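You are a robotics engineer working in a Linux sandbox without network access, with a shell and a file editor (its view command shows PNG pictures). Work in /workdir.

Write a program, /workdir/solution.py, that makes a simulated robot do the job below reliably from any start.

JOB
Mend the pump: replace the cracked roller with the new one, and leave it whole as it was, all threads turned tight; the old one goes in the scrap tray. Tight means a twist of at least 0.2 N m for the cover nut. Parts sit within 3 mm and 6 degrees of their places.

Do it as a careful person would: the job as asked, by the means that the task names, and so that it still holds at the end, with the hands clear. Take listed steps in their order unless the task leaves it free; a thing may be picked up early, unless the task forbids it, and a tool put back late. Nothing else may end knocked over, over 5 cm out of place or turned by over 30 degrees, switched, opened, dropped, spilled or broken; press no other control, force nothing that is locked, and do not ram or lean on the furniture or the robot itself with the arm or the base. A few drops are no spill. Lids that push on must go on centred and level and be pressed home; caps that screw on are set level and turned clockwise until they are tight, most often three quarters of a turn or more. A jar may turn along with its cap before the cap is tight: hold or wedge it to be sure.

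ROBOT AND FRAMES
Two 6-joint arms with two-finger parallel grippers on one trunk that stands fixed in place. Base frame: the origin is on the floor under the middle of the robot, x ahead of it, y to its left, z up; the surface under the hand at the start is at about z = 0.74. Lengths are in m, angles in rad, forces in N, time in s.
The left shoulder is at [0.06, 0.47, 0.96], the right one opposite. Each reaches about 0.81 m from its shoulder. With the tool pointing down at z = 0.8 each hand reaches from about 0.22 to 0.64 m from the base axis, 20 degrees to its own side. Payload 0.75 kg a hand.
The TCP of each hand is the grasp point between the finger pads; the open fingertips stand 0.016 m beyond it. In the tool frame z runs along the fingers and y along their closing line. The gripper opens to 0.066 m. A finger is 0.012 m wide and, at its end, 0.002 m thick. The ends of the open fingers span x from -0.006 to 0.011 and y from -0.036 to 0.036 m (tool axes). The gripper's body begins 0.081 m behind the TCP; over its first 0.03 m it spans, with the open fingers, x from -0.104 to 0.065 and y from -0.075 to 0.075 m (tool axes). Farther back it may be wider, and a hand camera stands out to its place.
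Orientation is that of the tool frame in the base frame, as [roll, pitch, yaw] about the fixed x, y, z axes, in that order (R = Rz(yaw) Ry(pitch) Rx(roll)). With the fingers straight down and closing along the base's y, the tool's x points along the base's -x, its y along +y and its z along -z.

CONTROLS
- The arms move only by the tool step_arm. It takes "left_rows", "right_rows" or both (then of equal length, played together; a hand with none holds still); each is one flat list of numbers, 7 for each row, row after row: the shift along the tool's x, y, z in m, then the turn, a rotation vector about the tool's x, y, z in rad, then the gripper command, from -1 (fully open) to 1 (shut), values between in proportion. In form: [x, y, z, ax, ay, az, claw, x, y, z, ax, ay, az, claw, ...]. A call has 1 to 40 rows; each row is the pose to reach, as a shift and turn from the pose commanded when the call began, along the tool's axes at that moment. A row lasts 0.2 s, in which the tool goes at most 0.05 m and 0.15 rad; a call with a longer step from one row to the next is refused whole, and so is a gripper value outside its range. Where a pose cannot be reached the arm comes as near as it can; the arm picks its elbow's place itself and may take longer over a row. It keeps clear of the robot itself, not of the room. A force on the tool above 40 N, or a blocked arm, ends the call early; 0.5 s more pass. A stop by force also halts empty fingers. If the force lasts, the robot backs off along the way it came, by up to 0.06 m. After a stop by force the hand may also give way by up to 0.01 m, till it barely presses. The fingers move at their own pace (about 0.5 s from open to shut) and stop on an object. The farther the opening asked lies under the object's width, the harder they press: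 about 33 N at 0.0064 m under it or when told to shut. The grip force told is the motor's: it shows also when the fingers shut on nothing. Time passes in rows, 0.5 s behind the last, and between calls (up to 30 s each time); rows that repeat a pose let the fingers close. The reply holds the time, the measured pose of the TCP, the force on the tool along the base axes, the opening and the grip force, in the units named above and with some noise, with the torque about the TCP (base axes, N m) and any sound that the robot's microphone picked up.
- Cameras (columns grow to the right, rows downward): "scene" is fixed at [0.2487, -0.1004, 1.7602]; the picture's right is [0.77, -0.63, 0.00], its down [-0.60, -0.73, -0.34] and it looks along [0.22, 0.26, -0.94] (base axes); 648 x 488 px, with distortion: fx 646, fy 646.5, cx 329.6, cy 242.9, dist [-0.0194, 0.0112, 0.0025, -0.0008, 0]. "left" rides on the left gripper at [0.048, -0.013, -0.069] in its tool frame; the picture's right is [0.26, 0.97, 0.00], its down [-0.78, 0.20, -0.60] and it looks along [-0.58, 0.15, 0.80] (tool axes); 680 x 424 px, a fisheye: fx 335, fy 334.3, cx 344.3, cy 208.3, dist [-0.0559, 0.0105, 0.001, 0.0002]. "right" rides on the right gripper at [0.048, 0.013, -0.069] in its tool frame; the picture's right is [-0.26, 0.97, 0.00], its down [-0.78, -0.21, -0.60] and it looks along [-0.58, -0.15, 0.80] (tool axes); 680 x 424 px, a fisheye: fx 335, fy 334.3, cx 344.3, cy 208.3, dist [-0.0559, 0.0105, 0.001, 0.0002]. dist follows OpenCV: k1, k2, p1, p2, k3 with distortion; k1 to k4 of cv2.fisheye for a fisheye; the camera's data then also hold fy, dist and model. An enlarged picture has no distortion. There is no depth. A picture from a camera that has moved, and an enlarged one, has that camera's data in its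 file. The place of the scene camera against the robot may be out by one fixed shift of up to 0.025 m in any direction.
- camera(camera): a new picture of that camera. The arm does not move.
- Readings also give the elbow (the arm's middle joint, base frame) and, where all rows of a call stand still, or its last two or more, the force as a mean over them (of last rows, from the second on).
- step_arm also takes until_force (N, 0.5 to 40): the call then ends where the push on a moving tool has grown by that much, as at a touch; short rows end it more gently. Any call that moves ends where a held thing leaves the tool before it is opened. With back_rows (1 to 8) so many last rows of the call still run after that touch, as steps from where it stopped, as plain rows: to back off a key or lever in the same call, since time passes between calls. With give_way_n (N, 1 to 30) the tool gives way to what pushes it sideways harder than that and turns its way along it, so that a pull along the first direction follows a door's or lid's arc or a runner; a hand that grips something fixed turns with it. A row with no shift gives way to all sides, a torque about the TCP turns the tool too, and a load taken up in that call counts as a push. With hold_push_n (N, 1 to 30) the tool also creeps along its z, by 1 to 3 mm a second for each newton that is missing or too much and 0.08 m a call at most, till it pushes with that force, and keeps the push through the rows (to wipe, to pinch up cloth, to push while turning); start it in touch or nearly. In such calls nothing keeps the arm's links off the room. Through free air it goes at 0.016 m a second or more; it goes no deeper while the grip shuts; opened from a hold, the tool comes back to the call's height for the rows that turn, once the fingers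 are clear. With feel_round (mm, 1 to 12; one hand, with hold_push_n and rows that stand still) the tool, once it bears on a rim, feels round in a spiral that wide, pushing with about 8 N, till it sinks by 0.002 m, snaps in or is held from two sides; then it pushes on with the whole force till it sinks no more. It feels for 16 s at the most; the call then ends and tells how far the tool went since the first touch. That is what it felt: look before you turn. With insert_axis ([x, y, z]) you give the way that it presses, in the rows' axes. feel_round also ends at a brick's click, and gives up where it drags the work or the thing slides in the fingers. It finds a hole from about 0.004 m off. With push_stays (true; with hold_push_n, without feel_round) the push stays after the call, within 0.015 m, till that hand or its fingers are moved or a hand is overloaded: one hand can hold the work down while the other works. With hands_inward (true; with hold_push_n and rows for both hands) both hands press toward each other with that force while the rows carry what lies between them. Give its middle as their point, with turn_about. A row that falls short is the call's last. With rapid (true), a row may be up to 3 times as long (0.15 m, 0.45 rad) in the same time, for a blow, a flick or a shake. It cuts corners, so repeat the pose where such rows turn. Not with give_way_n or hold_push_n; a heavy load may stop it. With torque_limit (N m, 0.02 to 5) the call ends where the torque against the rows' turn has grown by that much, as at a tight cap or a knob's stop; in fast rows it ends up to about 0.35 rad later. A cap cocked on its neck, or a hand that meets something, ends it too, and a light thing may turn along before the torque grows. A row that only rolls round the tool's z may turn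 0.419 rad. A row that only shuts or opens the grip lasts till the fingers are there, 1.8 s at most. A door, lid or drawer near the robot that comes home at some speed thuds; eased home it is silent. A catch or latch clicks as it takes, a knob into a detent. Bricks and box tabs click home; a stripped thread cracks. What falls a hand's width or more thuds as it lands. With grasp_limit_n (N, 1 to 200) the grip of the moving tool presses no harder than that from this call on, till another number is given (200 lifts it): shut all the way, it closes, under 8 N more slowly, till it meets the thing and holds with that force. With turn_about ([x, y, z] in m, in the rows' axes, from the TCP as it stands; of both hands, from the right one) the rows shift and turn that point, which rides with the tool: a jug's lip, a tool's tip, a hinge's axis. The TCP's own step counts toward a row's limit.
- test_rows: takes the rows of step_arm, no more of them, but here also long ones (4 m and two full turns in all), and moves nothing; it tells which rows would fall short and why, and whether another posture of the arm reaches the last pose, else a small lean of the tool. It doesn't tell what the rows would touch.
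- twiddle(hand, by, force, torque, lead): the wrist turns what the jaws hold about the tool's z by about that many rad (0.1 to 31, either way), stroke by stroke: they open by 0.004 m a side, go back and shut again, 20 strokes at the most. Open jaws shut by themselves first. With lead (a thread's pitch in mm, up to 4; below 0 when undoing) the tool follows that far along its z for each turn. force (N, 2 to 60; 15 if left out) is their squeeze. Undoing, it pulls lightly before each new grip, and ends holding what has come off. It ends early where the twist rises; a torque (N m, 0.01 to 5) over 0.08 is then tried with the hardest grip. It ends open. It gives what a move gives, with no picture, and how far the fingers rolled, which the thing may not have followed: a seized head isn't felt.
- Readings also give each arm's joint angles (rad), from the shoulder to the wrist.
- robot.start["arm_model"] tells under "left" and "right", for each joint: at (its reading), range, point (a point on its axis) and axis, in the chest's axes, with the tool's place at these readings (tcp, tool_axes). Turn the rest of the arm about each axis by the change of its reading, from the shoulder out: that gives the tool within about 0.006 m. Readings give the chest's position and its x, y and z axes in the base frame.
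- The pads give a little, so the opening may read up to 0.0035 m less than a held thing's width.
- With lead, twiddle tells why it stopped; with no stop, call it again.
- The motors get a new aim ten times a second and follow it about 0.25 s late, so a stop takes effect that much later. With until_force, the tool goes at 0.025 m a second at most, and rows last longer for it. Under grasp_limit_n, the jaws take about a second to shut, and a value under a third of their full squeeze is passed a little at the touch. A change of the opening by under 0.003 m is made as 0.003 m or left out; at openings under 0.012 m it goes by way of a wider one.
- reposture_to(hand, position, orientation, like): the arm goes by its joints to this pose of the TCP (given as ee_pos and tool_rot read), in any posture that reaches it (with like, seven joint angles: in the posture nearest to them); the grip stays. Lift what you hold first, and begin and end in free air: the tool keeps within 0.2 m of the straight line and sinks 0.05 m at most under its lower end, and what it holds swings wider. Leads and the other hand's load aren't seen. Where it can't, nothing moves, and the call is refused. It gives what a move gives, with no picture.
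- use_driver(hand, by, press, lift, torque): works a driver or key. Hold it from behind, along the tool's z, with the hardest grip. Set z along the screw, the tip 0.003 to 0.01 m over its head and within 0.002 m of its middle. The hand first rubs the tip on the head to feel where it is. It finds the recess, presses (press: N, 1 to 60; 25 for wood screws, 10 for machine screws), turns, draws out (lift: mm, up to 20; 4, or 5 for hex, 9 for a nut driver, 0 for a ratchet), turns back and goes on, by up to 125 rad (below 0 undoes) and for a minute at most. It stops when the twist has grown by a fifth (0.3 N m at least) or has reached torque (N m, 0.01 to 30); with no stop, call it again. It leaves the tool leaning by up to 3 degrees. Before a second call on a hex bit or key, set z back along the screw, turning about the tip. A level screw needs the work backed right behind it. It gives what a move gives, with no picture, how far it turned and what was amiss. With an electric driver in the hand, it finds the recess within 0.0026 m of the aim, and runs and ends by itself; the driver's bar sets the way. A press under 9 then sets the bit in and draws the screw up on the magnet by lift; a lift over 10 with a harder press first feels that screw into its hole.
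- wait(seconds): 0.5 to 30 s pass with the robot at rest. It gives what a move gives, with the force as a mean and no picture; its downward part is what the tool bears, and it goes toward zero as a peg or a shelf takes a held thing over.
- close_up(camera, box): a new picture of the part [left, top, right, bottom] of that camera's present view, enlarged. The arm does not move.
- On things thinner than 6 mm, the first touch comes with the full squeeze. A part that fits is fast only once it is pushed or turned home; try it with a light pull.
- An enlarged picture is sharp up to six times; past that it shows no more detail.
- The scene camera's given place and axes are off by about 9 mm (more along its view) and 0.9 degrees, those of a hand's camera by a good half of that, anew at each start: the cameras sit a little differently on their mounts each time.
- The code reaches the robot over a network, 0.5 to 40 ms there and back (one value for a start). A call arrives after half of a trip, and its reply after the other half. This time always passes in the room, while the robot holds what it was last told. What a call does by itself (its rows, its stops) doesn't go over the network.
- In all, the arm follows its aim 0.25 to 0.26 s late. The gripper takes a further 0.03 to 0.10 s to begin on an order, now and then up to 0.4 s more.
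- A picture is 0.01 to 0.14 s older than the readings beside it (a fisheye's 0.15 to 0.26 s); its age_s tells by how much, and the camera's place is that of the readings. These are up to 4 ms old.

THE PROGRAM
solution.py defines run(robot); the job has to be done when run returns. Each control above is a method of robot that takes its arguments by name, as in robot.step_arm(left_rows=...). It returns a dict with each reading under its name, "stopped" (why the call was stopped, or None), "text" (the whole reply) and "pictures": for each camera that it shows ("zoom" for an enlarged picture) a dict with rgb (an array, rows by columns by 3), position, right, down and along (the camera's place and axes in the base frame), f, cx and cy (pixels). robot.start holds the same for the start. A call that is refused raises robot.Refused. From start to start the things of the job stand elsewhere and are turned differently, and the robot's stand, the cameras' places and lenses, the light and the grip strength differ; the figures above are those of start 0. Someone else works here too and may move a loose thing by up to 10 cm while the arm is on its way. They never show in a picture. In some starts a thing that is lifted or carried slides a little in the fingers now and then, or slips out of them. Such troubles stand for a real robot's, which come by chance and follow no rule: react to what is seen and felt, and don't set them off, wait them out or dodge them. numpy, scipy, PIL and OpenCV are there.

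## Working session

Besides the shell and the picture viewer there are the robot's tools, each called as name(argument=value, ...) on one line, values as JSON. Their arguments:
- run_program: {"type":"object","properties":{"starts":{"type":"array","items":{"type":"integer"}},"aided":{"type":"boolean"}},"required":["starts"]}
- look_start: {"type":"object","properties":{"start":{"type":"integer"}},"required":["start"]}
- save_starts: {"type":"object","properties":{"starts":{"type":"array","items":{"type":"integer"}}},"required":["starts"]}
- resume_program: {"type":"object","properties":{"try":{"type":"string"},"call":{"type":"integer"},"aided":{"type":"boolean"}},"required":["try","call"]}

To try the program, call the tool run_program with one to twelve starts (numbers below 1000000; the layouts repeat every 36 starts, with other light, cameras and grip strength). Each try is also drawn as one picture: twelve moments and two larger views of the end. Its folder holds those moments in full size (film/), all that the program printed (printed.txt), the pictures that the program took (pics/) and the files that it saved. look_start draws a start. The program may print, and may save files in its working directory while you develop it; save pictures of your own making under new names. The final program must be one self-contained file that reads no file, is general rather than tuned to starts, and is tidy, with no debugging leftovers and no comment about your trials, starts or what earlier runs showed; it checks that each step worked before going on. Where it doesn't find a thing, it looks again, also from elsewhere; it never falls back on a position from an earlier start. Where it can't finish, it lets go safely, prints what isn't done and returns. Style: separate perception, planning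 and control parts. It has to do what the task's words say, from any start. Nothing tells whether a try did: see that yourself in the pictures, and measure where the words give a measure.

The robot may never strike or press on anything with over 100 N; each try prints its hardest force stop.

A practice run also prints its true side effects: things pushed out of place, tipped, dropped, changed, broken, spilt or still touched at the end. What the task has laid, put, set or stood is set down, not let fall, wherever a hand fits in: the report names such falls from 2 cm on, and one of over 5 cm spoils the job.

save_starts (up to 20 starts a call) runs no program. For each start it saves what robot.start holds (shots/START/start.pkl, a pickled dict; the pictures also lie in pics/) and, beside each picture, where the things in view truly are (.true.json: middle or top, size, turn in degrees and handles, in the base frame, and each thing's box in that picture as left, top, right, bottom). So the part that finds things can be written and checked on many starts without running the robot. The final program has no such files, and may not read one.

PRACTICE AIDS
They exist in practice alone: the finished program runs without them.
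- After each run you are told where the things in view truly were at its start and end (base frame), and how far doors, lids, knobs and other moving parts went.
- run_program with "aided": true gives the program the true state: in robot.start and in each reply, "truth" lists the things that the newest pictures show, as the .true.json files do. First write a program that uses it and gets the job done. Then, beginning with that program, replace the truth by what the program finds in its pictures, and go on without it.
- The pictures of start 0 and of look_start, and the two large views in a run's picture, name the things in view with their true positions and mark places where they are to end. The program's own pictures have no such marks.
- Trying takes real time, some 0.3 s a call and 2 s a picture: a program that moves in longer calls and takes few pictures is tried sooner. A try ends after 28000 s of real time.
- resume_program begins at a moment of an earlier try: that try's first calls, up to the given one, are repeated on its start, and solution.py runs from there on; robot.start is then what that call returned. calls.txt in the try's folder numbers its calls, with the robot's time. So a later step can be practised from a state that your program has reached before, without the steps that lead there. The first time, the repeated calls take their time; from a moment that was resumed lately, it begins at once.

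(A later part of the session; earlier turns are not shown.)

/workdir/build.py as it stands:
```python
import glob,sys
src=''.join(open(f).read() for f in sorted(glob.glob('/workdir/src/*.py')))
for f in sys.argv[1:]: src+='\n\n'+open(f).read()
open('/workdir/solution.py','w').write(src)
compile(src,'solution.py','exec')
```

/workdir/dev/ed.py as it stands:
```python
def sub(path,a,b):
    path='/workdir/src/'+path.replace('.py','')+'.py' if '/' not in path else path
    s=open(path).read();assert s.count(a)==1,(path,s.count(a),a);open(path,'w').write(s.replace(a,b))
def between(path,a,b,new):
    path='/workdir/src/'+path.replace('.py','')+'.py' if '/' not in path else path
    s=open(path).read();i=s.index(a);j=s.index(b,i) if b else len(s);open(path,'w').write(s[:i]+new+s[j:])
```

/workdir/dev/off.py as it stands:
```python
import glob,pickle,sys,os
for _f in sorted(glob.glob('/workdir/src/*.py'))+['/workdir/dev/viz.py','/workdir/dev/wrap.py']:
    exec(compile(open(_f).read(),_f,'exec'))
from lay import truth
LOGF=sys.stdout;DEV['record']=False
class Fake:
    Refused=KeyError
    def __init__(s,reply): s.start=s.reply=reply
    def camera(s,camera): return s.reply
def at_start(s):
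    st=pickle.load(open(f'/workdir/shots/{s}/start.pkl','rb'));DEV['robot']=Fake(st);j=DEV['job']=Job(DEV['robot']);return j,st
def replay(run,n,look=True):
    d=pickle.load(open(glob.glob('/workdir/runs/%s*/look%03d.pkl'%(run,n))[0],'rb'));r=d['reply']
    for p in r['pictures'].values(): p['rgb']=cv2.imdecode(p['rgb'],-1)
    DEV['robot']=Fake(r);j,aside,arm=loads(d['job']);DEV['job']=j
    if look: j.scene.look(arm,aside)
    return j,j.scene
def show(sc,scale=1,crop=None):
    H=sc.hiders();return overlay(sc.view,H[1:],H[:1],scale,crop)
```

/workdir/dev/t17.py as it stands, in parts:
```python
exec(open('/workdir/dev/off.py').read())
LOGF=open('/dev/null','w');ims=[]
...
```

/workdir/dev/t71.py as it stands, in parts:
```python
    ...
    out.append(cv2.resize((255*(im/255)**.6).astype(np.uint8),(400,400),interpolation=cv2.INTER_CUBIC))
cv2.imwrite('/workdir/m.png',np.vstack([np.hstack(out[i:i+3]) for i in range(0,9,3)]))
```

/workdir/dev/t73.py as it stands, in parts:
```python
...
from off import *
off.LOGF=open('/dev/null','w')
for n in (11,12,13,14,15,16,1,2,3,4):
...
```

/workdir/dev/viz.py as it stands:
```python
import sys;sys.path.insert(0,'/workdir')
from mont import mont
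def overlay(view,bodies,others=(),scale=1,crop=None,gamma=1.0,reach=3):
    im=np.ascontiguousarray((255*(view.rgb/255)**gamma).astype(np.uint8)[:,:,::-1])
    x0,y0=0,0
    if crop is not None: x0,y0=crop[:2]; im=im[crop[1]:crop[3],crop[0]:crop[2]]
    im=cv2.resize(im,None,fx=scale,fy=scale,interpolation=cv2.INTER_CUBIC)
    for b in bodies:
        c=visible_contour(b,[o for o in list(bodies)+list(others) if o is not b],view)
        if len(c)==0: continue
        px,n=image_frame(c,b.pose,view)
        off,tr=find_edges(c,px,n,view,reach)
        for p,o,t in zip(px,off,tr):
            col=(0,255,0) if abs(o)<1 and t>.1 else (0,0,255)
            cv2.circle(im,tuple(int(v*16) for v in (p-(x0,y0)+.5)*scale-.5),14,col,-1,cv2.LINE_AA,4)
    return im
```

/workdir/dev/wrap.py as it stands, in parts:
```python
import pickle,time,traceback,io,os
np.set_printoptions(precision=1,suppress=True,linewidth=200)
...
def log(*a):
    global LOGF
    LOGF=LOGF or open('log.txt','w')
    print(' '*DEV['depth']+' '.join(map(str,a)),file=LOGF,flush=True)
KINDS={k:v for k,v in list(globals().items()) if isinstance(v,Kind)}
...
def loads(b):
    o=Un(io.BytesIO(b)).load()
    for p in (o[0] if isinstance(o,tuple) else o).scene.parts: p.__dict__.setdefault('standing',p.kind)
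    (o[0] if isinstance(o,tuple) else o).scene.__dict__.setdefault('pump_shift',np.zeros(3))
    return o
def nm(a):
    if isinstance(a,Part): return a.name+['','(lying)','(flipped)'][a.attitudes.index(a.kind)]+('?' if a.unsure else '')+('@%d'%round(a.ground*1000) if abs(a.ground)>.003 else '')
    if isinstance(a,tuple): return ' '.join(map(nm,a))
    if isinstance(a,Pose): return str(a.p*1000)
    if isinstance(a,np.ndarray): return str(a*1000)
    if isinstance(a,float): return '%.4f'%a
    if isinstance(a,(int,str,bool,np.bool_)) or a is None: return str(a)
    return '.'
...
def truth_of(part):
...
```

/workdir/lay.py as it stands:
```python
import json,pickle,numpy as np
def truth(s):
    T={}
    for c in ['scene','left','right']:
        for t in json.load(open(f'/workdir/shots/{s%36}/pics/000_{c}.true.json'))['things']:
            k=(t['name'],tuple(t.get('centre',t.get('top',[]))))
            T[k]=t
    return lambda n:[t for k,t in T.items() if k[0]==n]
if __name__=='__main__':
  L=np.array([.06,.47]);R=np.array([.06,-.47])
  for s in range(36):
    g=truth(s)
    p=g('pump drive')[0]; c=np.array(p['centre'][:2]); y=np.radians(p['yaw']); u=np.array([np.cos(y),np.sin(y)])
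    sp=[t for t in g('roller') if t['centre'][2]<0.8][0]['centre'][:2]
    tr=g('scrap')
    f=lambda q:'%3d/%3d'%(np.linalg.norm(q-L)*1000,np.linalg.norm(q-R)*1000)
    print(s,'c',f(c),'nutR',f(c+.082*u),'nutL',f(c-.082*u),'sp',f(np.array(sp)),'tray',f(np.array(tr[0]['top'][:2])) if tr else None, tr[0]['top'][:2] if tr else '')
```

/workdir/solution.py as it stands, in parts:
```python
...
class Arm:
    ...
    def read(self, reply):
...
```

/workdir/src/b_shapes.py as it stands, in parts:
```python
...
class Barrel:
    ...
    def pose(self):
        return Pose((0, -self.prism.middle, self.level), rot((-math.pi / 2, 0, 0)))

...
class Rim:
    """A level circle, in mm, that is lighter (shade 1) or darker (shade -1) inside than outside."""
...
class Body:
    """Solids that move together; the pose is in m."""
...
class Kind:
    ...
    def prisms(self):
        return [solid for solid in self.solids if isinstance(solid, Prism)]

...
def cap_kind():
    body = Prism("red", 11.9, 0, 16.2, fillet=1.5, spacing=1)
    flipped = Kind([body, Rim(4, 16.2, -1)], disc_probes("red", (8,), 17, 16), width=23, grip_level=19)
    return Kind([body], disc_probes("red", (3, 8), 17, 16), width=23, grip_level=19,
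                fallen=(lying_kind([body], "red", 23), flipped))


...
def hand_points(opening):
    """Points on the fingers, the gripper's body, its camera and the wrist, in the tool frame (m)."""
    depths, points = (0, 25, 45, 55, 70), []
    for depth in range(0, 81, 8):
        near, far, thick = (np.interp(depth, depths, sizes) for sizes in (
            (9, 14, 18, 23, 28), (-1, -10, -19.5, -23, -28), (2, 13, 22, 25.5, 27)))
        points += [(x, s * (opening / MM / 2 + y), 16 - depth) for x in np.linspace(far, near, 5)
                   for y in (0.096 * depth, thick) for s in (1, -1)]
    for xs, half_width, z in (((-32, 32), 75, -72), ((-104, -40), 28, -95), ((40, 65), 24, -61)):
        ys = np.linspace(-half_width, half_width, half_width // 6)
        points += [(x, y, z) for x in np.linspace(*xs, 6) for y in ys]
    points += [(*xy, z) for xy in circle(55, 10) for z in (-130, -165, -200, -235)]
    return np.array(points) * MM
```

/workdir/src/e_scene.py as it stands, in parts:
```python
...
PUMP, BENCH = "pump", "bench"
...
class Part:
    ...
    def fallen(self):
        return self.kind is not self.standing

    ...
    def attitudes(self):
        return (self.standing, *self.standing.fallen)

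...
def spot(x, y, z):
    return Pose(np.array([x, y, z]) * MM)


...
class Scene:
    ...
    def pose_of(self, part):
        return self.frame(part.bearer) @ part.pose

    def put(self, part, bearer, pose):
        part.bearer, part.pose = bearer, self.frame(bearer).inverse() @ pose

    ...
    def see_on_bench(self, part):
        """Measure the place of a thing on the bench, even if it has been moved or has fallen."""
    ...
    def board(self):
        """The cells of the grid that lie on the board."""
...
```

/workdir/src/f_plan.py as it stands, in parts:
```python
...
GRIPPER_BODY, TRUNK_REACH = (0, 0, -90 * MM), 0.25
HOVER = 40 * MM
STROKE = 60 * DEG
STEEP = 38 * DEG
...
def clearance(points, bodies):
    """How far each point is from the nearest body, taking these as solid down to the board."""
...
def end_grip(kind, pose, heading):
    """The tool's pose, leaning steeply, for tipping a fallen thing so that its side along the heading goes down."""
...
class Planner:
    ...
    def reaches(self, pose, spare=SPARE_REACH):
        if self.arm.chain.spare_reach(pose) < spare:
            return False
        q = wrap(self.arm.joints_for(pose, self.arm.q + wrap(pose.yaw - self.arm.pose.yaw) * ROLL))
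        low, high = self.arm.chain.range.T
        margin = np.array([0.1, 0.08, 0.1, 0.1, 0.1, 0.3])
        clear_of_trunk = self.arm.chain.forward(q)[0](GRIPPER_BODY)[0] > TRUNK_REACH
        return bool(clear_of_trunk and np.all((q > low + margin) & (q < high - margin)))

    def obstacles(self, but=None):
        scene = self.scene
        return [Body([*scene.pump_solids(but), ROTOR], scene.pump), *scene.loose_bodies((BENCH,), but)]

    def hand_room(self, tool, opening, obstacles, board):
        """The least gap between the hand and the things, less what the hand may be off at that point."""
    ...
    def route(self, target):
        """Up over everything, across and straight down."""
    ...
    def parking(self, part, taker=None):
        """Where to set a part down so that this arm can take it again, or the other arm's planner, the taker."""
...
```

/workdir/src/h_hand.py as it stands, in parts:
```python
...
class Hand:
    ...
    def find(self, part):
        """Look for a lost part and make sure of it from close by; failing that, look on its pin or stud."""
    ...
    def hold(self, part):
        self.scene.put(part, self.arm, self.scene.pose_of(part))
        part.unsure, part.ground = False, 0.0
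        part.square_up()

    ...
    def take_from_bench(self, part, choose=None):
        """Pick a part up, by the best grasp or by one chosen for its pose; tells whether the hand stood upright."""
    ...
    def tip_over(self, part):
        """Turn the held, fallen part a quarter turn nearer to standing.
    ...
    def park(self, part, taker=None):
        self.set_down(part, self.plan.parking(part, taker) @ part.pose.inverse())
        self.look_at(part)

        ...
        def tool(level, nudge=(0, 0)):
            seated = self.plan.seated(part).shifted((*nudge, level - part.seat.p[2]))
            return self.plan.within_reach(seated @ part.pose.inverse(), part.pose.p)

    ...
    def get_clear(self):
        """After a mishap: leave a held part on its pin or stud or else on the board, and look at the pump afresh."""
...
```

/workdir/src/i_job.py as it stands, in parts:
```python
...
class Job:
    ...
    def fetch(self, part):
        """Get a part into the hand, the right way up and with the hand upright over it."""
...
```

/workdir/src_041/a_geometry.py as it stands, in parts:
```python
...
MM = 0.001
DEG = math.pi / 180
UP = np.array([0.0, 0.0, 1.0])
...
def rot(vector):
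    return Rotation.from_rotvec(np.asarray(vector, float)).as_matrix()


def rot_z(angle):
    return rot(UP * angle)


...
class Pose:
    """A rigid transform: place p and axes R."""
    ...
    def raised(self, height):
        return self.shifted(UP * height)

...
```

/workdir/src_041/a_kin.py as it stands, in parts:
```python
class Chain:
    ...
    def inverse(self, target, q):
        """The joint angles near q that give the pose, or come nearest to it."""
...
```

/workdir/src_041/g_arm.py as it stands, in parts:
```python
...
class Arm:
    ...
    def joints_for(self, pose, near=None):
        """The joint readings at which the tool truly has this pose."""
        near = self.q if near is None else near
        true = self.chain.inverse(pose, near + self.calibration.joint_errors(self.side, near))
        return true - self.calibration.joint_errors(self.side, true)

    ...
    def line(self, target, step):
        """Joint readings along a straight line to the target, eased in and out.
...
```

View /workdir/runs/042_start114/film/10_850s.png

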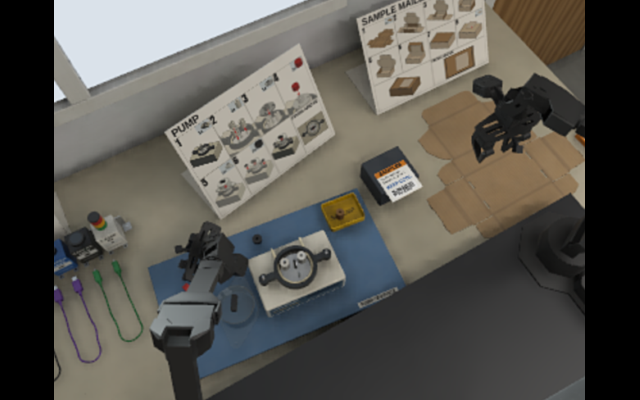

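```bash
cd /workdir/dev && python3 - <<'E'
from ed import *
sub('b_shapes','Rim(4, 16.2, -1)]','Rim(4.4, 15.2, -1)]')
E
cat > t74.py <<'E'
import off,re
from off import *
j,sc=replay('042',21);p=sc.nuts[0];sc.see_on_bench(p);h=j.left;T=h.arm.pose
print(T.p,T.yaw/DEG,T.axis*100,h.arm.q/DEG)
np.set_printoptions(precision=3)
G=end_grip(p.kind,p.pose,T.yaw);print(G.p,G.axis,G.R[:,0],p.pose.p)
pts=G(hand_points(.036));i=np.argsort(pts[:,2])[:400:25];print(np.column_stack([hand_points(.036)[i]*1000,pts[i]]))
print(h.plan.hand_room(G,.036,h.plan.obstacles(p),sc.board()))
for q in sc.parts:
    if q.bearer==BENCH: print(q.name,q.pose.p,clearance(pts,[Body(q.kind.solids,q.pose)]).min())
cv2.imwrite('/workdir/m.png',show(sc,2))
E
python3 t74.py; tail -3 ../runs/042_start114/log.txt | cut -c150-
```

```text
['stopped', 'text', 'time_s', 'left_ee_pos', 'left_tool_rot', 'left_ft_force', 'left_mean force', 'left_ft_torque', 'left_gripper_width', 'left_gripper_force', 'left_joint angles', 'left_elbow', 'right_ee_pos', 'right_tool_rot', 'right_ft_force', 'right_mean force', 'right_ft_torque', 'right_gripper_width', 'right_gripper_force', 'right_joint angles', 'right_elbow', "left joints allow a turn about the tool's z of", 'chest position', 'chest axes', 'truth', 'pictures']
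# look 1 False 2 0.00/0 m0 d[0. 0. 0.] [0. 0. 0.]
 . fit left cover nut NUT.flipped 0.93/109 m101 d[-0.5 -0.5  3.2] [-0.  0. -0.]
= see_on_bench left cover nut(flipped) -> True 
[0.5 0.3 0.8] 49.09947330735854 [ 40.2  47.5 -78.3] [ 32.   33.8 101.3 -56.   50.5 -64.7]
[0.508 0.344 0.769] [ 0.403  0.465 -0.788] [0.516 0.596 0.616] [0.515 0.351 0.753]
[[  -1.      18.      16.       0.528    0.339    0.756]
 [  -0.26   -18.768    8.       0.497    0.359    0.763]
 [  -9.64    30.56    -8.       0.523    0.314    0.769]
 [   2.08   -30.56    -8.       0.483    0.361    0.777]
 [  -8.594  -37.75   -24.       0.466    0.352    0.783]
 [  -0.062   37.75   -24.       0.527    0.308    0.788]
 [ -78.4     -9.333  -95.       0.422    0.259    0.796]
 [ -28.     -45.     -64.       0.434    0.327    0.802]
 [   0.      24.144  -48.       0.507    0.305    0.807]
 [ -19.2    -61.364  -72.       0.423    0.339    0.814]
 [  14.     -24.912  -56.       0.474    0.342    0.822]
 [   6.4     20.455  -72.       0.498    0.3      0.83 ]
 [  19.2    -34.091  -72.       0.463    0.344    0.838]
 [  32.      -6.818  -72.       0.491    0.334    0.845]
 [ -16.996   52.308 -165.       0.472    0.222    0.889]
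 [  16.996  -52.308 -235.       0.383    0.279    0.965]]
0.006171830600068403
left cover nut [0.515 0.351 0.753] 0.0053059443977397916
right cover nut [0.491 0.163 0.749] 0.06674567762092933
cover [0.345 0.287 0.749] 0.011916393246606432
shaft cap [0.455 0.375 0.75 ] 0.016630284658344274
roller plate [0.471 0.297 0.75 ] 0.021636055016585654
new roller [0.396 0.356 0.747] 0.029496380673242794
scrap tray [ 0.446 -0.075  0.749] 0.24150790109490283
```

View /workdir/m.png

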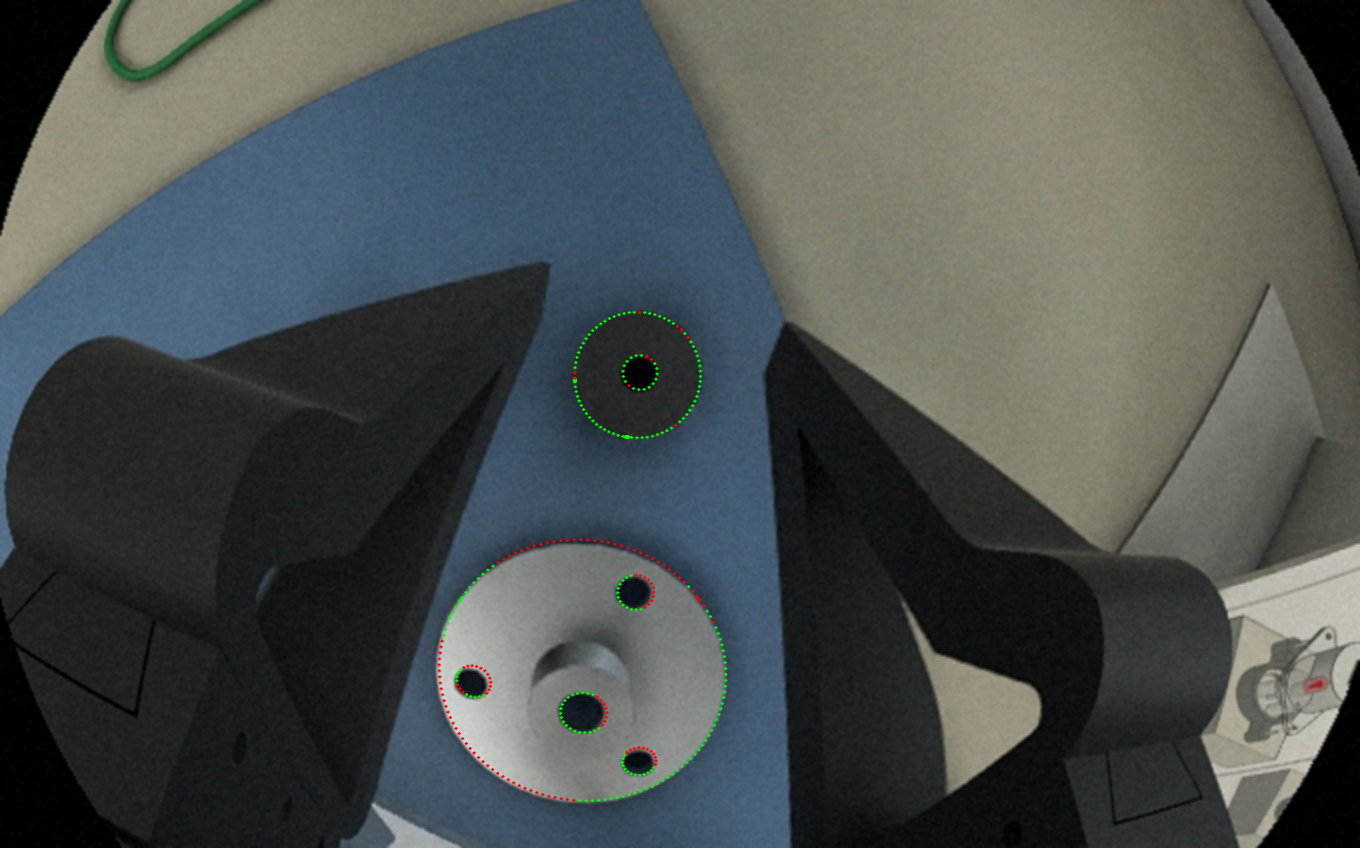

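```bash
cd /workdir && python3 - <<'E'
import cv2,glob
fs=['runs/042_start114/film/%s.png'%n for n in ('02_589s','04_654s','08_766s','10_850s')]
import numpy as np
ims=[cv2.imread(f) for f in fs]
o=[cv2.resize((255*(i[170:400,110:370]/255)**.55).astype(np.uint8),None,fx=2.6,fy=2.6,interpolation=cv2.INTER_CUBIC) for i in ims]
cv2.imwrite('m.png',np.vstack([np.hstack(o[:2]),np.hstack(o[2:])]))
i=cv2.imread('start0/pics/000_scene.png');print(i.shape)
E
```

```text
(488, 648, 3)
```

View /workdir/m.png

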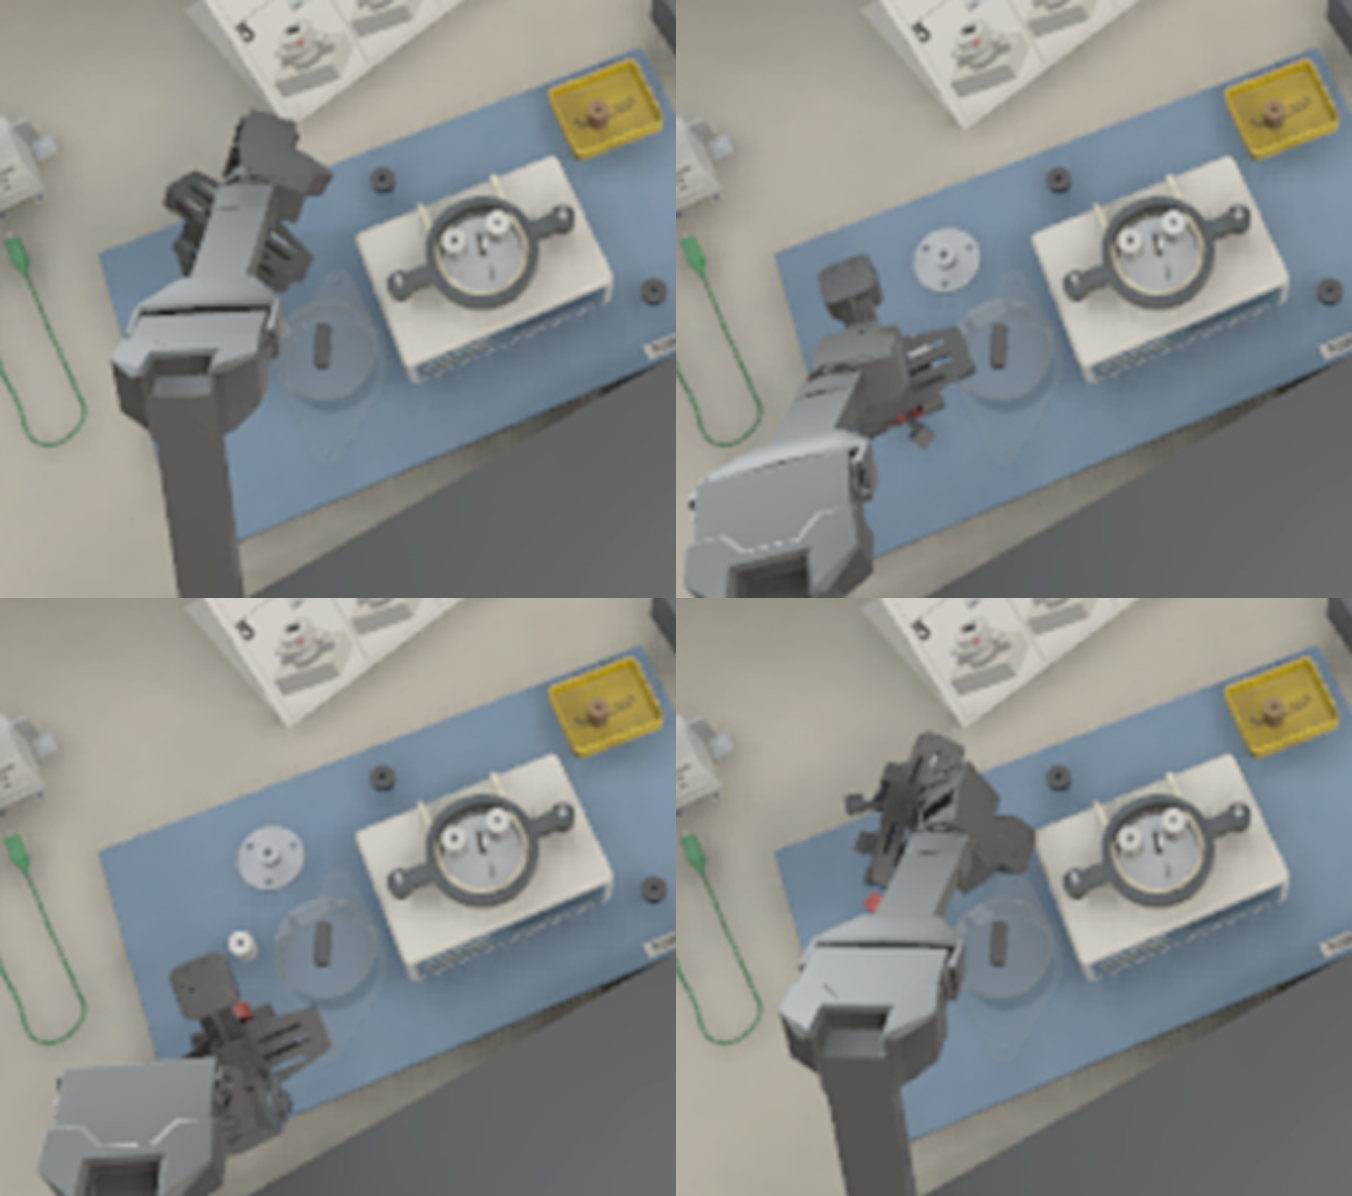

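```bash
cd /workdir/dev && python3 - <<'E'
from ed import *
sub('b_shapes','''    for xs, half_width, z in (((-32, 32), 75, -72), ((-104, -40), 28, -95), ((40, 65), 24, -61)):''','''    for xs, half_width, z in (((-32, 32), 75, -72), ((40, 65), 24, -61),
                              *(((-106, -40), 28, z) for z in (-92, -115, -140))):''')
E
cat > t74.py <<'E'
import off,re
from off import *
off.LOGF=open('/dev/null','w')
j,sc=replay('042',16);p=sc.cap;sc.see_on_bench(p);h=j.left;arm=h.arm;h.hold(p);arm.q=arm.joints_for(arm.pose.raised(.025))
kind=p.kind;middle, tool = sc.pose_of(p)(UP * kind.prisms[0].middle * MM), arm.pose
p.kind=p.attitudes[1]
tipped = Pose(middle, rot(2 * STEEP * tool.R[:, 1]) @ rot_z(tool.yaw - p.kind.heading))
sc.put(p, arm, tipped @ spot(0, 0, -p.kind.prisms[0].middle - 2.5))
T=h.plan.parking(p)@p.pose.inverse();print(T.p*1000,arm.chain.range.T/DEG,arm.q/DEG)
for P in h.plan.route(T.raised(.022)):
    L=arm.line(P,.03);print(P.p*1000,h.plan.reaches(P));print(np.array(L[::2])/DEG);arm.q=L[-1]
E
python3 t74.py
```

```text
[328.9 387.7 776.5] [[-175. -104.    2. -175. -105. -175.]
 [ 175.   70.  178.  175.  126.  175.]] [ 14.6  35.4 101.3  -2.3  80.4   1.7]
[356.  393.7 941.5] True
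[[ 14.6  33.4 101.4  -2.3  82.4   1.7]
 [ 14.6  26.2 100.1  -2.3  90.9   2. ]
 [ 14.6  20.4  96.6  -2.2 100.2   2.3]]
[328.9 387.7 941.5] True
[[ 14.8  16.8  97.7  -2.4  99.4   2.8]
 [ 15.9   7.1 107.1  -3.5  86.    4.7]
 [ 17.3  -2.6 117.   -5.   72.1   7.4]
 [ 19.3 -12.1 127.2  -7.6  57.9  11.4]
 [ 22.  -20.8 137.6 -12.9  43.2  18.6]
 [ 25.8 -28.2 147.9 -26.3  28.7  34.2]]
[328.9 387.7 798.5] False
[[  26.9  -27.5  152.3  -37.1   21.9   46.2]
 [  26.9  -15.1  157.9  -88.9   11.4   99.9]
 [  26.9    2.7  160.4 -151.2   21.9  164.4]]
```

```bash
cd /workdir/dev && python3 - <<'E'
from ed import *
sub('f_plan','''        return bool(clear_of_trunk and np.all((q > low + margin) & (q < high - margin)))''','''        return bool(clear_of_trunk and q[4] > LEAST_WRIST_BEND and np.all((q > low + margin) & (q < high - margin)))''')
sub('f_plan','''HOVER = 40 * MM
''','''LEAST_WRIST_BEND = 25 * DEG
HOVER = 40 * MM
''')
E
python3 t74.py; (timeout 560 python3 t17.py $(seq 0 17) > /tmp/a.txt 2>&1 &); timeout 560 python3 t17.py $(seq 18 35) > /tmp/b.txt 2>&1; sleep 20; cat /tmp/a.txt /tmp/b.txt
```

```text
[455.1 371.2 776.5] [[-175. -104.    2. -175. -105. -175.]
 [ 175.   70.  178.  175.  126.  175.]] [ 14.6  35.4 101.3  -2.3  80.4   1.7]
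[356.  393.7 941.5] True
[[ 14.6  33.4 101.4  -2.3  82.4   1.7]
 [ 14.6  26.2 100.1  -2.3  90.9   2. ]
 [ 14.6  20.4  96.6  -2.2 100.2   2.3]]
[455.1 371.2 941.5] True
[[ 15.   19.4  94.9  -2.9 102.5   6.2]
 [ 16.8  20.4  92.7  -5.8 102.2  21.2]
 [ 18.5  21.4  90.7  -8.8 101.8  36.1]
 [ 20.1  22.4  88.7 -11.9 101.4  50.9]
 [ 21.6  23.5  86.9 -15.1 101.   65.6]
 [ 23.1  24.6  85.1 -18.4 100.5  80.4]
 [ 24.5  25.7  83.5 -21.7  99.9  95. ]
 [ 25.9  26.9  82.  -25.   99.3 109.7]
 [ 27.2  28.   80.6 -28.5  98.7 124.3]
 [ 28.1  28.9  79.7 -31.1  98.1 135.3]]
[455.1 371.2 798.5] True
[[ 28.1  29.9  80.9 -30.9  96.1 136.3]
 [ 28.1  34.6  84.5 -30.7  88.6 140. ]
 [ 28.1  40.7  85.9 -30.9  81.9 143.4]]
18 lean 0.0 hand0 Rg0 R0 spare 4 h-78 room 8 far 549 2s
19 lean 0.0 L9 spare 12 h0 room 9 far 520 7s
20 lean 0.0 L16 spare 0 h0 room 24 far 471 4s
21 lean 0.0 L18 spare 0 h-6 room 14 far 518 2s
22 lean 0.0 L0 spare 0 h0 room 23 far 481 4s
23 lean 0.0 L2 spare 0 h0 room 20 far 491 9s
24 lean 0.0 L32 spare 7 h35 room 1 far 528 10s
25 lean 0.0 L25 spare 0 h0 room 26 far 528 4s
26 lean 0.0 L14 spare 3 h-144 room 8 far 493 8s
27 lean 2.0 hand0 Rg0 R0 spare 0 h0 room 44 far 520 4s
28 tow left  55 -> 54 mm 4 deg lean 0.0 hand2 Rg0 R29 spare 0 h0 room 35 far 556 13s
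29 tow right 25 -> 16 mm -8 deg lean 0.0 hand0 Rg0 R0 spare 0 h0 room 16 far 478 6s
30 lean 0.0 L0 spare 0 h0 room 22 far 471 4s
31 lean 0.0 hand0 Rg0 R0 spare 0 h0 room 26 far 517 4s
32 lean 0.0 L11 spare 0 h0 room 25 far 500 6s
33 lean 0.0 L0 spare 0 h0 room 47 far 513 4s
34 lean 0.0 L28 spare 0 h0 room 11 far 473 2s
35 tow left  48 -> 45 mm 8 deg lean 0.0 hand0 Rg0 R1 spare 16 h-6 room 12 far 489 4s
```

```bash
sleep 30; cat /tmp/a.txt; cd /workdir/dev; for i in 24; do for s in 1 2 3; do SEED=$s python3 t17.py $i; done; done; grep -h "scrap_pose\|> park cracked" ../runs/0{36,37,41}_start{60,132}/log.txt 2>/dev/null | cut -c1-150
```

```text
0 lean 0.0 hand0 Rg0 R2 spare 0 h0 room 19 far 412 4s
1 lean 0.0 L12 spare 0 h-84 room 7 far 524 12s
2 lean 0.0 L13 spare 0 h0 room 27 far 498 4s
3 lean 0.0 L11 spare 0 h0 room 22 far 528 9s
4 lean 0.0 L17 spare 0 h0 room 16 far 529 6s
5 lean 0.0 L20 spare 0 h0 room 23 far 556 11s
6 lean 0.0 L21 spare 0 h0 room 44 far 576 12s
7 lean 0.0 L26 spare 0 h0 room 14 far 484 6s
8 tow left  41 -> 39 mm 5 deg lean 0.0 hand0 Rg0 R18 spare 0 h0 room 20 far 518 5s
9 lean 0.0 L9 spare 0 h0 room 26 far 461 2s
10 lean 0.0 L16 spare 0 h36 room 11 far 492 8s
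11 lean 1.0 L21 spare 0 h0 room 12 far 524 3s
12 tow left  34 -> 31 mm 5 deg lean 0.0 hand0 Rg0 R2 spare 0 h0 room 26 far 509 9s
13 lean 0.0 L0 spare 0 h0 room 9 far 528 4s
14 lean 0.0 hand0 Rg0 R0 spare 0 h0 room 26 far 519 10s
15 lean 0.0 hand11 Rg0 R0 spare 0 h0 room 31 far 570 10s
16 lean 0.0 L24 spare 0 h0 room 12 far 524 3s
17 lean 0.0 L8 spare 0 h0 room 15 far 432 4s
24 lean 0.0 L15 spare 7 h35 room 1 far 528 10s
24 lean 0.0 L32 spare 3 h-125 room 5 far 528 9s
24 lean 0.0 L32 spare 3 h-144 room 8 far 528 9s
= scrap_pose cracked roller -> [492.7 -59.5 785.9] TRUE [  2. -23. 128.] y0 t1 | est [  1.3 -24.1 126.7] y0 t0.2
= scrap_pose cracked roller -> [492.7 -59.5 785.9] TRUE [  2. -23. 128.] y0 t1 | est [  1.3 -24.1 126.7] y0 t0.2
= scrap_pose cracked roller -> [493.7 -59.5 786.8] TRUE [202. 111.  96.] y-72 t30 | est [207.9 115.5  96.7] y-73 t29.8
= scrap_pose cracked roller -> [504.1 -44.7 788. ] TRUE [  0. -25. 131.] y0 t0 | est [  0.6 -24.7 129.7] y0 t0.1
= scrap_pose cracked roller -> [504.1 -44.7 788. ] TRUE [  0. -25. 131.] y0 t0 | est [  0.6 -24.7 129.7] y0 t0.1
= scrap_pose cracked roller -> [504.2 -45.1 789.9] TRUE [182. 126.  99.] y-17 t29 | est [188.7 131.7  99.8] y-17 t28.8
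```

```bash
cd /workdir/dev && sed 's#/workdir/src/#/workdir/src_041/#' off.py > /tmp/off41.py && sed -i "s#'/workdir/dev/wrap.py'#'/tmp/wrap41.py'#" /tmp/off41.py && python3 - <<'E'
s=open('/workdir/runs/041_start147/solution.py').read()
i=s.index('import pickle,time,traceback');open('/tmp/wrap41.py','w').write(s[i:])
E
sed "s#/workdir/dev/off.py#/tmp/off41.py#" t17.py > /tmp/t17o.py; python3 /tmp/t17o.py 24 19 35 1 28; python3 t17.py 24
```

```text
24 lean 0.0 L32 spare 7 h35 room 1 far 528 10s
19 lean 0.0 L9 spare 12 h0 room 9 far 520 6s
35 tow left  48 -> 45 mm 8 deg lean 0.0 hand0 Rg0 R1 spare 16 h-6 room 12 far 489 4s
1 lean 0.0 L12 spare 0 h-78 room 8 far 524 11s
28 tow left  55 -> 54 mm 4 deg lean 0.0 hand2 Rg0 R29 spare 0 h0 room 24 far 556 11s
24 lean 0.0 L32 spare 7 h35 room 1 far 528 10s
```

View /workdir/m.png

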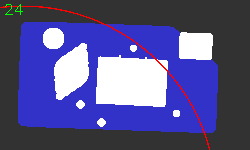

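```bash
cd /workdir/dev && cat > x.py <<'E'
def run(robot):
    DEV['robot']=robot;DEV['truth']=robot.start.get('truth')
    job=DEV['job']=loads(open('/workdir/runs/037_start114/step08.pkl','rb').read())
    for h in (job.left,job.right): h.arm.read(robot.start)
    sc,h=job.scene,job.left
    try:
      for part in (sc.nuts[0],sc.nuts[1],sc.cap):
        try:
            h.take_from_bench(part)
            part.kind=part.attitudes[2]
            h.tip_over(part)
            part.bearer=None
            h.find(part)
            job.fetch(part)
            h.park(part)
            log('STATE',nm(part),truth_of(part))
        except Mishap as e:
            log('MISHAP',repr(e));h.get_clear()
    except Exception: log(traceback.format_exc())
E
cd .. && python3 build.py dev/wrap.py dev/x.py && python3 -c "import solution"
```

```text
(no output)
```

resume_program(try="037_start114", call=248, aided=true)

```text
start 114: the program ran to its end; ended at 726 s after 94 calls; force stops 0; side effects: none; picture: runs/043_start114/film.png
truly, at the start (base frame, m): pump drive middle [0.351, 0.122, 0.821], turned -95.0 degrees; roller middle [0.398, 0.359, 0.765], turned 37.0 degrees; roller middle [0.361, 0.099, 0.847], turned -95.0 degrees; roller middle [0.365, 0.142, 0.847], turned -95.0 degrees; roller plate middle [0.351, 0.122, 0.872], turned -95.0 degrees; pump cover middle [0.351, 0.122, 0.884], turned -95.0 degrees; shaft cap middle [0.351, 0.122, 0.891], turned -95.0 degrees; cover nut middle [0.358, 0.203, 0.858], turned -95.0 degrees; cover nut middle [0.343, 0.04, 0.858], turned -95.0 degrees; cracked roller middle [0.326, 0.124, 0.847], turned -95.0 degrees; scrap top [0.446, -0.071, 0.754], turned -96.0 degrees; sample label middle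 [0.436, -0.235, 0.815], turned -90.0 degrees; blue kit board middle [0.373, 0.168, 0.745], turned -96.0 degrees; scrap tray middle [0.446, -0.071, 0.763], turned -96.0 degrees; label feeder middle [0.471, -0.235, 0.777], turned -90.0 degrees; brown mailer left inner wall middle [0.315, -0.331, 0.741], turned to 0.0 degrees (shut 90.0, open 0.0)
truly, at the end (base frame, m): pump drive middle [0.349, 0.121, 0.821], turned -96.0 degrees; roller middle [0.398, 0.358, 0.765], turned 37.0 degrees; roller middle [0.359, 0.098, 0.847], turned -96.0 degrees; roller middle [0.363, 0.142, 0.847], turned -96.0 degrees; roller plate middle [0.471, 0.299, 0.76], turned -118.0 degrees; pump cover middle [0.345, 0.29, 0.789], turned -28.0 degrees; shaft cap middle [0.489, 0.19, 0.758], turned 151.0 degrees; cover nut middle [0.435, 0.417, 0.758], turned 102.0 degrees; cover nut middle [0.491, 0.398, 0.758], turned 19.0 degrees; cracked roller middle [0.444, -0.061, 0.769], turned -85.0 degrees; scrap top [0.447, -0.072, 0.754], turned -96.0 degrees; blue kit board middle [0.373, 0.168, 0.745], turned -96.0 degrees; scrap tray middle [0.447, -0.072, 0.763], turned -96.0 degrees; pump leaflet middle [0.735, 0.04, 0.873], turned -78.0 degrees; sample label middle [0.436, -0.235, 0.815], turned -90.0 degrees; brown mailer left inner wall middle [0.315, -0.331, 0.741], turned to 0.0 degrees (shut 90.0, open 0.0)
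truly, parts that move: brown mailer left inner wall turns from 90 (shut) to 0 (open) degrees: 0 at the start, 0 to 0 on the way, 0 at the end; brown mailer left wall top turns from 90 (shut) to 0 (open) degrees: 0 at the start, 0 to 0 on the way, 0 at the end; brown mailer left outer wall turns from 90 (shut) to 0 (open) degrees: 0 at the start, 0 to 0 on the way, 0 at the end
```

```bash
cd /workdir; grep -v "v off\|~ settle\|# look" runs/043_start114/log.txt | sed 's/ d\[.*//' | cut -c1-130 | awk '/\. fit/{sub(/.*\. fit [a-z ]*/,"");printf "%s; ",$0;next}{print}' | cut -c1-330 | head -150
```

```text
> take_from_bench left cover nut t=533
 ['stopped', 'text', 'taken', 'truth', 'pictures']
NUT 0.90/105 m94;  = see_on_bench left cover nut -> True TRUE [145. -79.   0.] y176 t0 | est [145.2 -79.   -0.4] y0 t0.0
NUT 0.94/110 m103;  = see_on_bench left cover nut -> True TRUE [145. -79.   0.] y176 t0 | est [145.1 -78.8  -0.2] y0 t0.0
 = hold left cover nut -> None TRUE [145. -78.   0.] y176 t0 | est [145.  -78.4  -0.2] y0 t0.0
> tip_over left cover nut(flipped) t=552
 = turning_place left cover nut(flipped) -> [434.9 414.  770.7] cpu 13.9 
 > set_down left cover nut(flipped) [434.9 414.  770.7] t=552
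 > take_from_bench left cover nut(flipped) . t=581
NUT.flipped 0.99/115 m114;   = see_on_bench left cover nut(flipped) -> True 
NUT.flipped 0.69/83 m39; NUT.flipped 0.72/87 m46;   = see_on_bench left cover nut(flipped) -> False 
MISHAP Mishap('the left cover nut is no longer where it was')
> get_clear t=591
 > search t=593
> take_from_bench right cover nut t=600
NUT 1.00/116 m116;  = see_on_bench right cover nut -> True TRUE [-59. 137.   0.] y-88 t0 | est [-58.9 137.5   0.1] y67 t0.0
NUT 0.99/115 m114;  = see_on_bench right cover nut -> True TRUE [-59. 137.   0.] y-88 t0 | est [-59.  137.3   0.8] y67 t0.0
 = hold right cover nut -> None TRUE [-58. 137.   0.] y-88 t0 | est [-58.6 137.9   0.8] y67 t0.0
> tip_over right cover nut(flipped) t=614
 = turning_place right cover nut(flipped) -> [489.1 396.2 771.4] cpu 14.8 
 > set_down right cover nut(flipped) [489.1 396.2 771.4] t=614
 > take_from_bench right cover nut(flipped) . t=646
NUT.flipped 0.92/108 m100;   = see_on_bench right cover nut(flipped) -> True 
NUT.flipped 0.70/84 m45; NUT.flipped 0.70/84 m44;   = see_on_bench right cover nut(flipped) -> False 
MISHAP Mishap('the right cover nut is no longer where it was')
> get_clear t=659
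 > search t=661
> take_from_bench shaft cap t=668
CAP 0.98/94 m92;  = see_on_bench shaft cap -> True TRUE [-118.  111.    0.] y-135 t0 | est [-119.8  112.7    0.3] y-134 t0.1
CAP 0.90/86 m76;  = see_on_bench shaft cap -> True TRUE [-118.  111.    0.] y-135 t0 | est [-119.8  113.     0.2] y-134 t0.0
 = hold shaft cap -> None TRUE [-118.  111.    0.] y-135 t0 | est [-119.9  113.     0.2] y-134 t0.0
> tip_over shaft cap(flipped) t=686
MISHAP Mishap('there is no room to stand up the shaft cap')
> get_clear t=686
 > search t=703
 > park shaft cap(flipped) t=709
  = parking shaft cap(flipped) None -> [489.  189.  749.8] TRUE [-47. -83. 284.] y-8 t1 | est [-46.7 -83.4 284.7] y-8 t1.4
  > set_down shaft cap(flipped) [488.9 188.6 768.9] t=709
CAP.flipped 0.84/94 m57;   = see_on_bench shaft cap(flipped) -> True TRUE [-83. 132.   0.] y-112 t0 | est [-83.2 132.9   0.2] y-112 t0.0
```

```bash
cd /workdir/dev && cat > x.py <<'E'
def knock(h,part):
    real=part.standing;fake=replace(real,fallen=(real.fallen[0],real));KINDS['fake%d'%len(KINDS)]=fake
    h.take_from_bench(part);part.standing=fake
    try: h.tip_over(part)
    finally: part.standing=real
def run(robot):
    DEV['robot']=robot;DEV['truth']=robot.start.get('truth')
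    job=DEV['job']=loads(open('/workdir/runs/037_start114/step08.pkl','rb').read())
    for h in (job.left,job.right): h.arm.read(robot.start)
    sc,h=job.scene,job.left
    try:
      for part in (sc.nuts[0],sc.nuts[1],sc.cap):
        try:
            knock(h,part)
            part.bearer=None
            h.find(part)
            job.fetch(part)
            h.park(part)
            log('STATE',nm(part),truth_of(part))
        except Mishap as e:
            log('MISHAP',repr(e));h.get_clear()
    except Exception: log(traceback.format_exc())
E
cd .. && python3 build.py dev/wrap.py dev/x.py && python3 -c "import solution"; cat > cl.sh <<'E'
#!/bin/bash
grep -v "v off\|~ settle\|# look\|v sink" /workdir/runs/$1/log.txt | sed 's/ d\[.*//' | cut -c1-130 | awk '/\. fit/{sub(/.*\. fit [a-z ]*/,"");printf "%s; ",$0;next}{print}' | cut -c1-${2:-300}
E
chmod +x cl.sh
```

```text
(no output)
```

resume_program(try="037_start114", call=248, aided=true)

```text
start 114: the program ran to its end; ended at 771 s after 128 calls; force stops 0; side effects: none; picture: runs/044_start114/film.png
truly, at the start (base frame, m): pump drive middle [0.351, 0.122, 0.821], turned -95.0 degrees; roller middle [0.398, 0.359, 0.765], turned 37.0 degrees; roller middle [0.361, 0.099, 0.847], turned -95.0 degrees; roller middle [0.365, 0.142, 0.847], turned -95.0 degrees; roller plate middle [0.351, 0.122, 0.872], turned -95.0 degrees; pump cover middle [0.351, 0.122, 0.884], turned -95.0 degrees; shaft cap middle [0.351, 0.122, 0.891], turned -95.0 degrees; cover nut middle [0.358, 0.203, 0.858], turned -95.0 degrees; cover nut middle [0.343, 0.04, 0.858], turned -95.0 degrees; cracked roller middle [0.326, 0.124, 0.847], turned -95.0 degrees; scrap top [0.446, -0.071, 0.754],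 turned -96.0 degrees; sample label middle [0.436, -0.235, 0.815], turned -90.0 degrees; blue kit board middle [0.373, 0.168, 0.745], turned -96.0 degrees; scrap tray middle [0.446, -0.071, 0.763], turned -96.0 degrees; label feeder middle [0.471, -0.235, 0.777], turned -90.0 degrees; brown mailer left inner wall middle [0.315, -0.331, 0.741], turned to 0.0 degrees (shut 90.0, open 0.0)
truly, at the end (base frame, m): pump drive middle [0.349, 0.121, 0.821], turned -96.0 degrees; roller middle [0.398, 0.358, 0.765], turned 37.0 degrees; roller middle [0.359, 0.098, 0.847], turned -96.0 degrees; roller middle [0.363, 0.142, 0.847], turned -96.0 degrees; roller plate middle [0.471, 0.299, 0.76], turned -118.0 degrees; pump cover middle [0.345, 0.29, 0.789], turned -28.0 degrees; shaft cap middle [0.489, 0.209, 0.758], turned 152.0 degrees; cover nut middle [0.456, 0.379, 0.763], turned -164.0 degrees; cover nut middle [0.266, -0.016, 0.758], turned 102.0 degrees; cracked roller middle [0.444, -0.061, 0.769], turned -85.0 degrees; scrap top [0.447, -0.072, 0.754], turned -96.0 degrees; blue kit board middle [0.373, 0.168, 0.745], turned -96.0 degrees; scrap tray middle [0.447, -0.072, 0.763], turned -96.0 degrees; pump leaflet middle [0.735, 0.04, 0.873], turned -78.0 degrees; sample label middle [0.436, -0.235, 0.815], turned -90.0 degrees; green plug middle [0.605, 0.519, 0.747], turned -90.0 degrees
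truly, parts that move: brown mailer left inner wall turns from 90 (shut) to 0 (open) degrees: 0 at the start, 0 to 0 on the way, 0 at the end; brown mailer left wall top turns from 90 (shut) to 0 (open) degrees: 0 at the start, 0 to 0 on the way, 0 at the end; brown mailer left outer wall turns from 90 (shut) to 0 (open) degrees: 0 at the start, 0 to 0 on the way, 0 at the end; brown mailer left front ear turns from 90 (shut) to 0 (open) degrees: -0 at the start, -0 to -0 on the way, -0 at the end
```

```bash
cd /workdir; ./cl.sh 044_start114 | head -150
```

```text
> take_from_bench left cover nut t=533
 ['stopped', 'text', 'taken', 'truth', 'pictures']
NUT 0.89/104 m92;  = see_on_bench left cover nut -> True TRUE [145. -79.   0.] y176 t0 | est [145.2 -79.   -0.3] y0 t0.0
NUT 0.94/110 m103;  = see_on_bench left cover nut -> True TRUE [145. -79.   0.] y176 t0 | est [144.8 -79.1   0.1] y0 t0.0
 = hold left cover nut -> None TRUE [145. -78.   1.] y176 t0 | est [144.7 -78.3   0.1] y0 t0.0
> tip_over left cover nut(flipped) t=552
 = turning_place left cover nut(flipped) -> [354.9 404.6 771.6] cpu 8.5 TRUE [144. -78.  23.] y175 t0 | est [143.9 -78.4  22.3] y0
 > set_down left cover nut(flipped) [354.9 404.6 771.6] t=552
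 > take_from_bench left cover nut(flipped) . t=577
NUT 0.98/114 m111;   = see_on_bench left cover nut(flipped) -> True TRUE [-283.  -22.    0.] y-117 t0 | est [-283.5  -20.9    0.5] y67 t0.0
NUT 0.72/87 m53;   = see_on_bench left cover nut(flipped) -> True TRUE [-283.  -22.    0.] y-117 t0 | est [-283.9  -21.     0.8] y67 t0.0
  = hold left cover nut(flipped) -> None TRUE [-282.  -22.    1.] y-117 t0 | est [-283.3  -21.1    0.8] y67 t0.0
 > park left cover nut(lying)? t=595
  = parking left cover nut(lying)? None -> [453.  378.  749.3] 
  > set_down left cover nut(lying)? [455.2 370.6 777.9] t=595
NUT 0.65/75 m20; NUT.lying 1.00/84 m84; NUT 0.65/75 m20;   = see_on_bench left cover nut(lying)? -> True 
> find left cover nut(lying)? t=616
NUT 0.68/27 m9; NUT.lying 0.68/30 m8;  = see_on_bench left cover nut(lying)? -> False 
NUT 0.53/57 m-5; NUT.lying 1.00/61 m61; NUT.flipped 0.54/59 m0; NUT 0.86/58 m30;  = see_on_bench left cover nut(lying)? -> True 
NUT 0.76/86 m19; NUT.lying 0.78/47 m34; NUT.flipped 0.69/77 m5;  = see_on_bench left cover nut(lying)? -> False 
NUT 0.51/26 m-12; NUT.lying 0.58/26 m4;  = see_on_bench left cover nut(lying)? -> False 
NUT 0.73/83 m29; NUT.lying 1.00/60 m60; NUT.flipped 0.71/77 m18;  = see_on_bench left cover nut(lying)? -> True 
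NUT 0.68/79 m14; NUT.lying 0.78/47 m3; NUT.flipped 0.66/74 m7;  = see_on_bench left cover nut(lying)? -> False 
NUT 0.49/44 m-13; NUT 0.19/22 m-81; NUT 1.00/75 m75; NUT 0.67/74 m3; NUT 0.26/25 m-68;  = see_on_bench left cover nut? -> True TRUE [-59. 137.   0.] y-88 t0 | est [-58.1 137.2  -0.2] y95 t0.0
NUT 1.00/76 m76; NUT 0.55/52 m-4;  = see_on_bench left cover nut? -> True TRUE [-59. 137.   0.] y-88 t0 | est [-57.5 137.   -0.1] y95 t0.0
> take_from_bench left cover nut? t=660
NUT 1.00/78 m78; NUT.lying 0.76/25 m17; NUT.flipped 0.86/54 m39;  = see_on_bench left cover nut? -> True TRUE [-59. 137.   0.] y-88 t0 | est [-57.9 136.8  -0. ] y95 t0.0
NUT 0.97/81 m79; NUT.lying 0.60/27 m2; NUT.flipped 0.73/46 m19;  = see_on_bench left cover nut? -> True TRUE [-59. 137.   0.] y-88 t0 | est [-58.4 136.6   0.4] y95 t0.0
 = hold left cover nut -> None TRUE [-59. 137.   1.] y-88 t0 | est [-58.2 136.5   0.4] y95 t0.0
> park left cover nut t=675
 = parking left cover nut None -> [264.  -18.  749.1] TRUE [-58. 137.  26.] y-88 t0 | est [-57.8 136.1  25.1] y95 t0.1
 > set_down left cover nut [263.7 -18.9 771.8] t=675
NUT 1.00/116 m116;  = see_on_bench left cover nut -> True TRUE [145. -68.   0.] y-162 t0 | est [144.7 -69.3  -0.2] y22 t0.0
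STATE left cover nut TRUE [145. -68.   0.] y-162 t0 | est [144.7 -69.3  -0.2] y22 t0.0
> take_from_bench right cover nut t=692
NUT 0.19/22 m-108;  = see_on_bench right cover nut -> False TRUE [-268.   79.    5.] y-67 t90 | est [-58.8 137.6  -0. ] y67 t0.0
MISHAP Mishap('the right cover nut is no longer where it was')
> get_clear t=703
 > search t=705
> take_from_bench shaft cap t=711
CAP 0.98/94 m92;  = see_on_bench shaft cap -> True TRUE [-118.  111.    0.] y-135 t0 | est [-119.5  112.7    0.3] y-134 t0.1
CAP 0.93/89 m81;  = see_on_bench shaft cap -> True TRUE [-118.  111.    0.] y-135 t0 | est [-119.6  112.9    0. ] y-135 t0.0
 = hold shaft cap -> None TRUE [-119.  111.    0.] y-135 t0 | est [-120.1  112.2    0. ] y-135 t0.0
> tip_over shaft cap(flipped) t=732
MISHAP Mishap('there is no room to stand up the shaft cap')
> get_clear t=732
 > search t=748
 > park shaft cap t=754
  = parking shaft cap None -> [489.  207.  749.2] TRUE [-45. -84. 284.] y-8 t1 | est [-45.3 -84.3 284.6] y-8 t0.8
  > set_down shaft cap [489.  206.9 766.8] t=754
CAP 1.00/96 m96;   = see_on_bench shaft cap -> True TRUE [-102.  130.    0.] y-111 t0 | est [-103.1  131.5    0.3] y-112 t0.1
```

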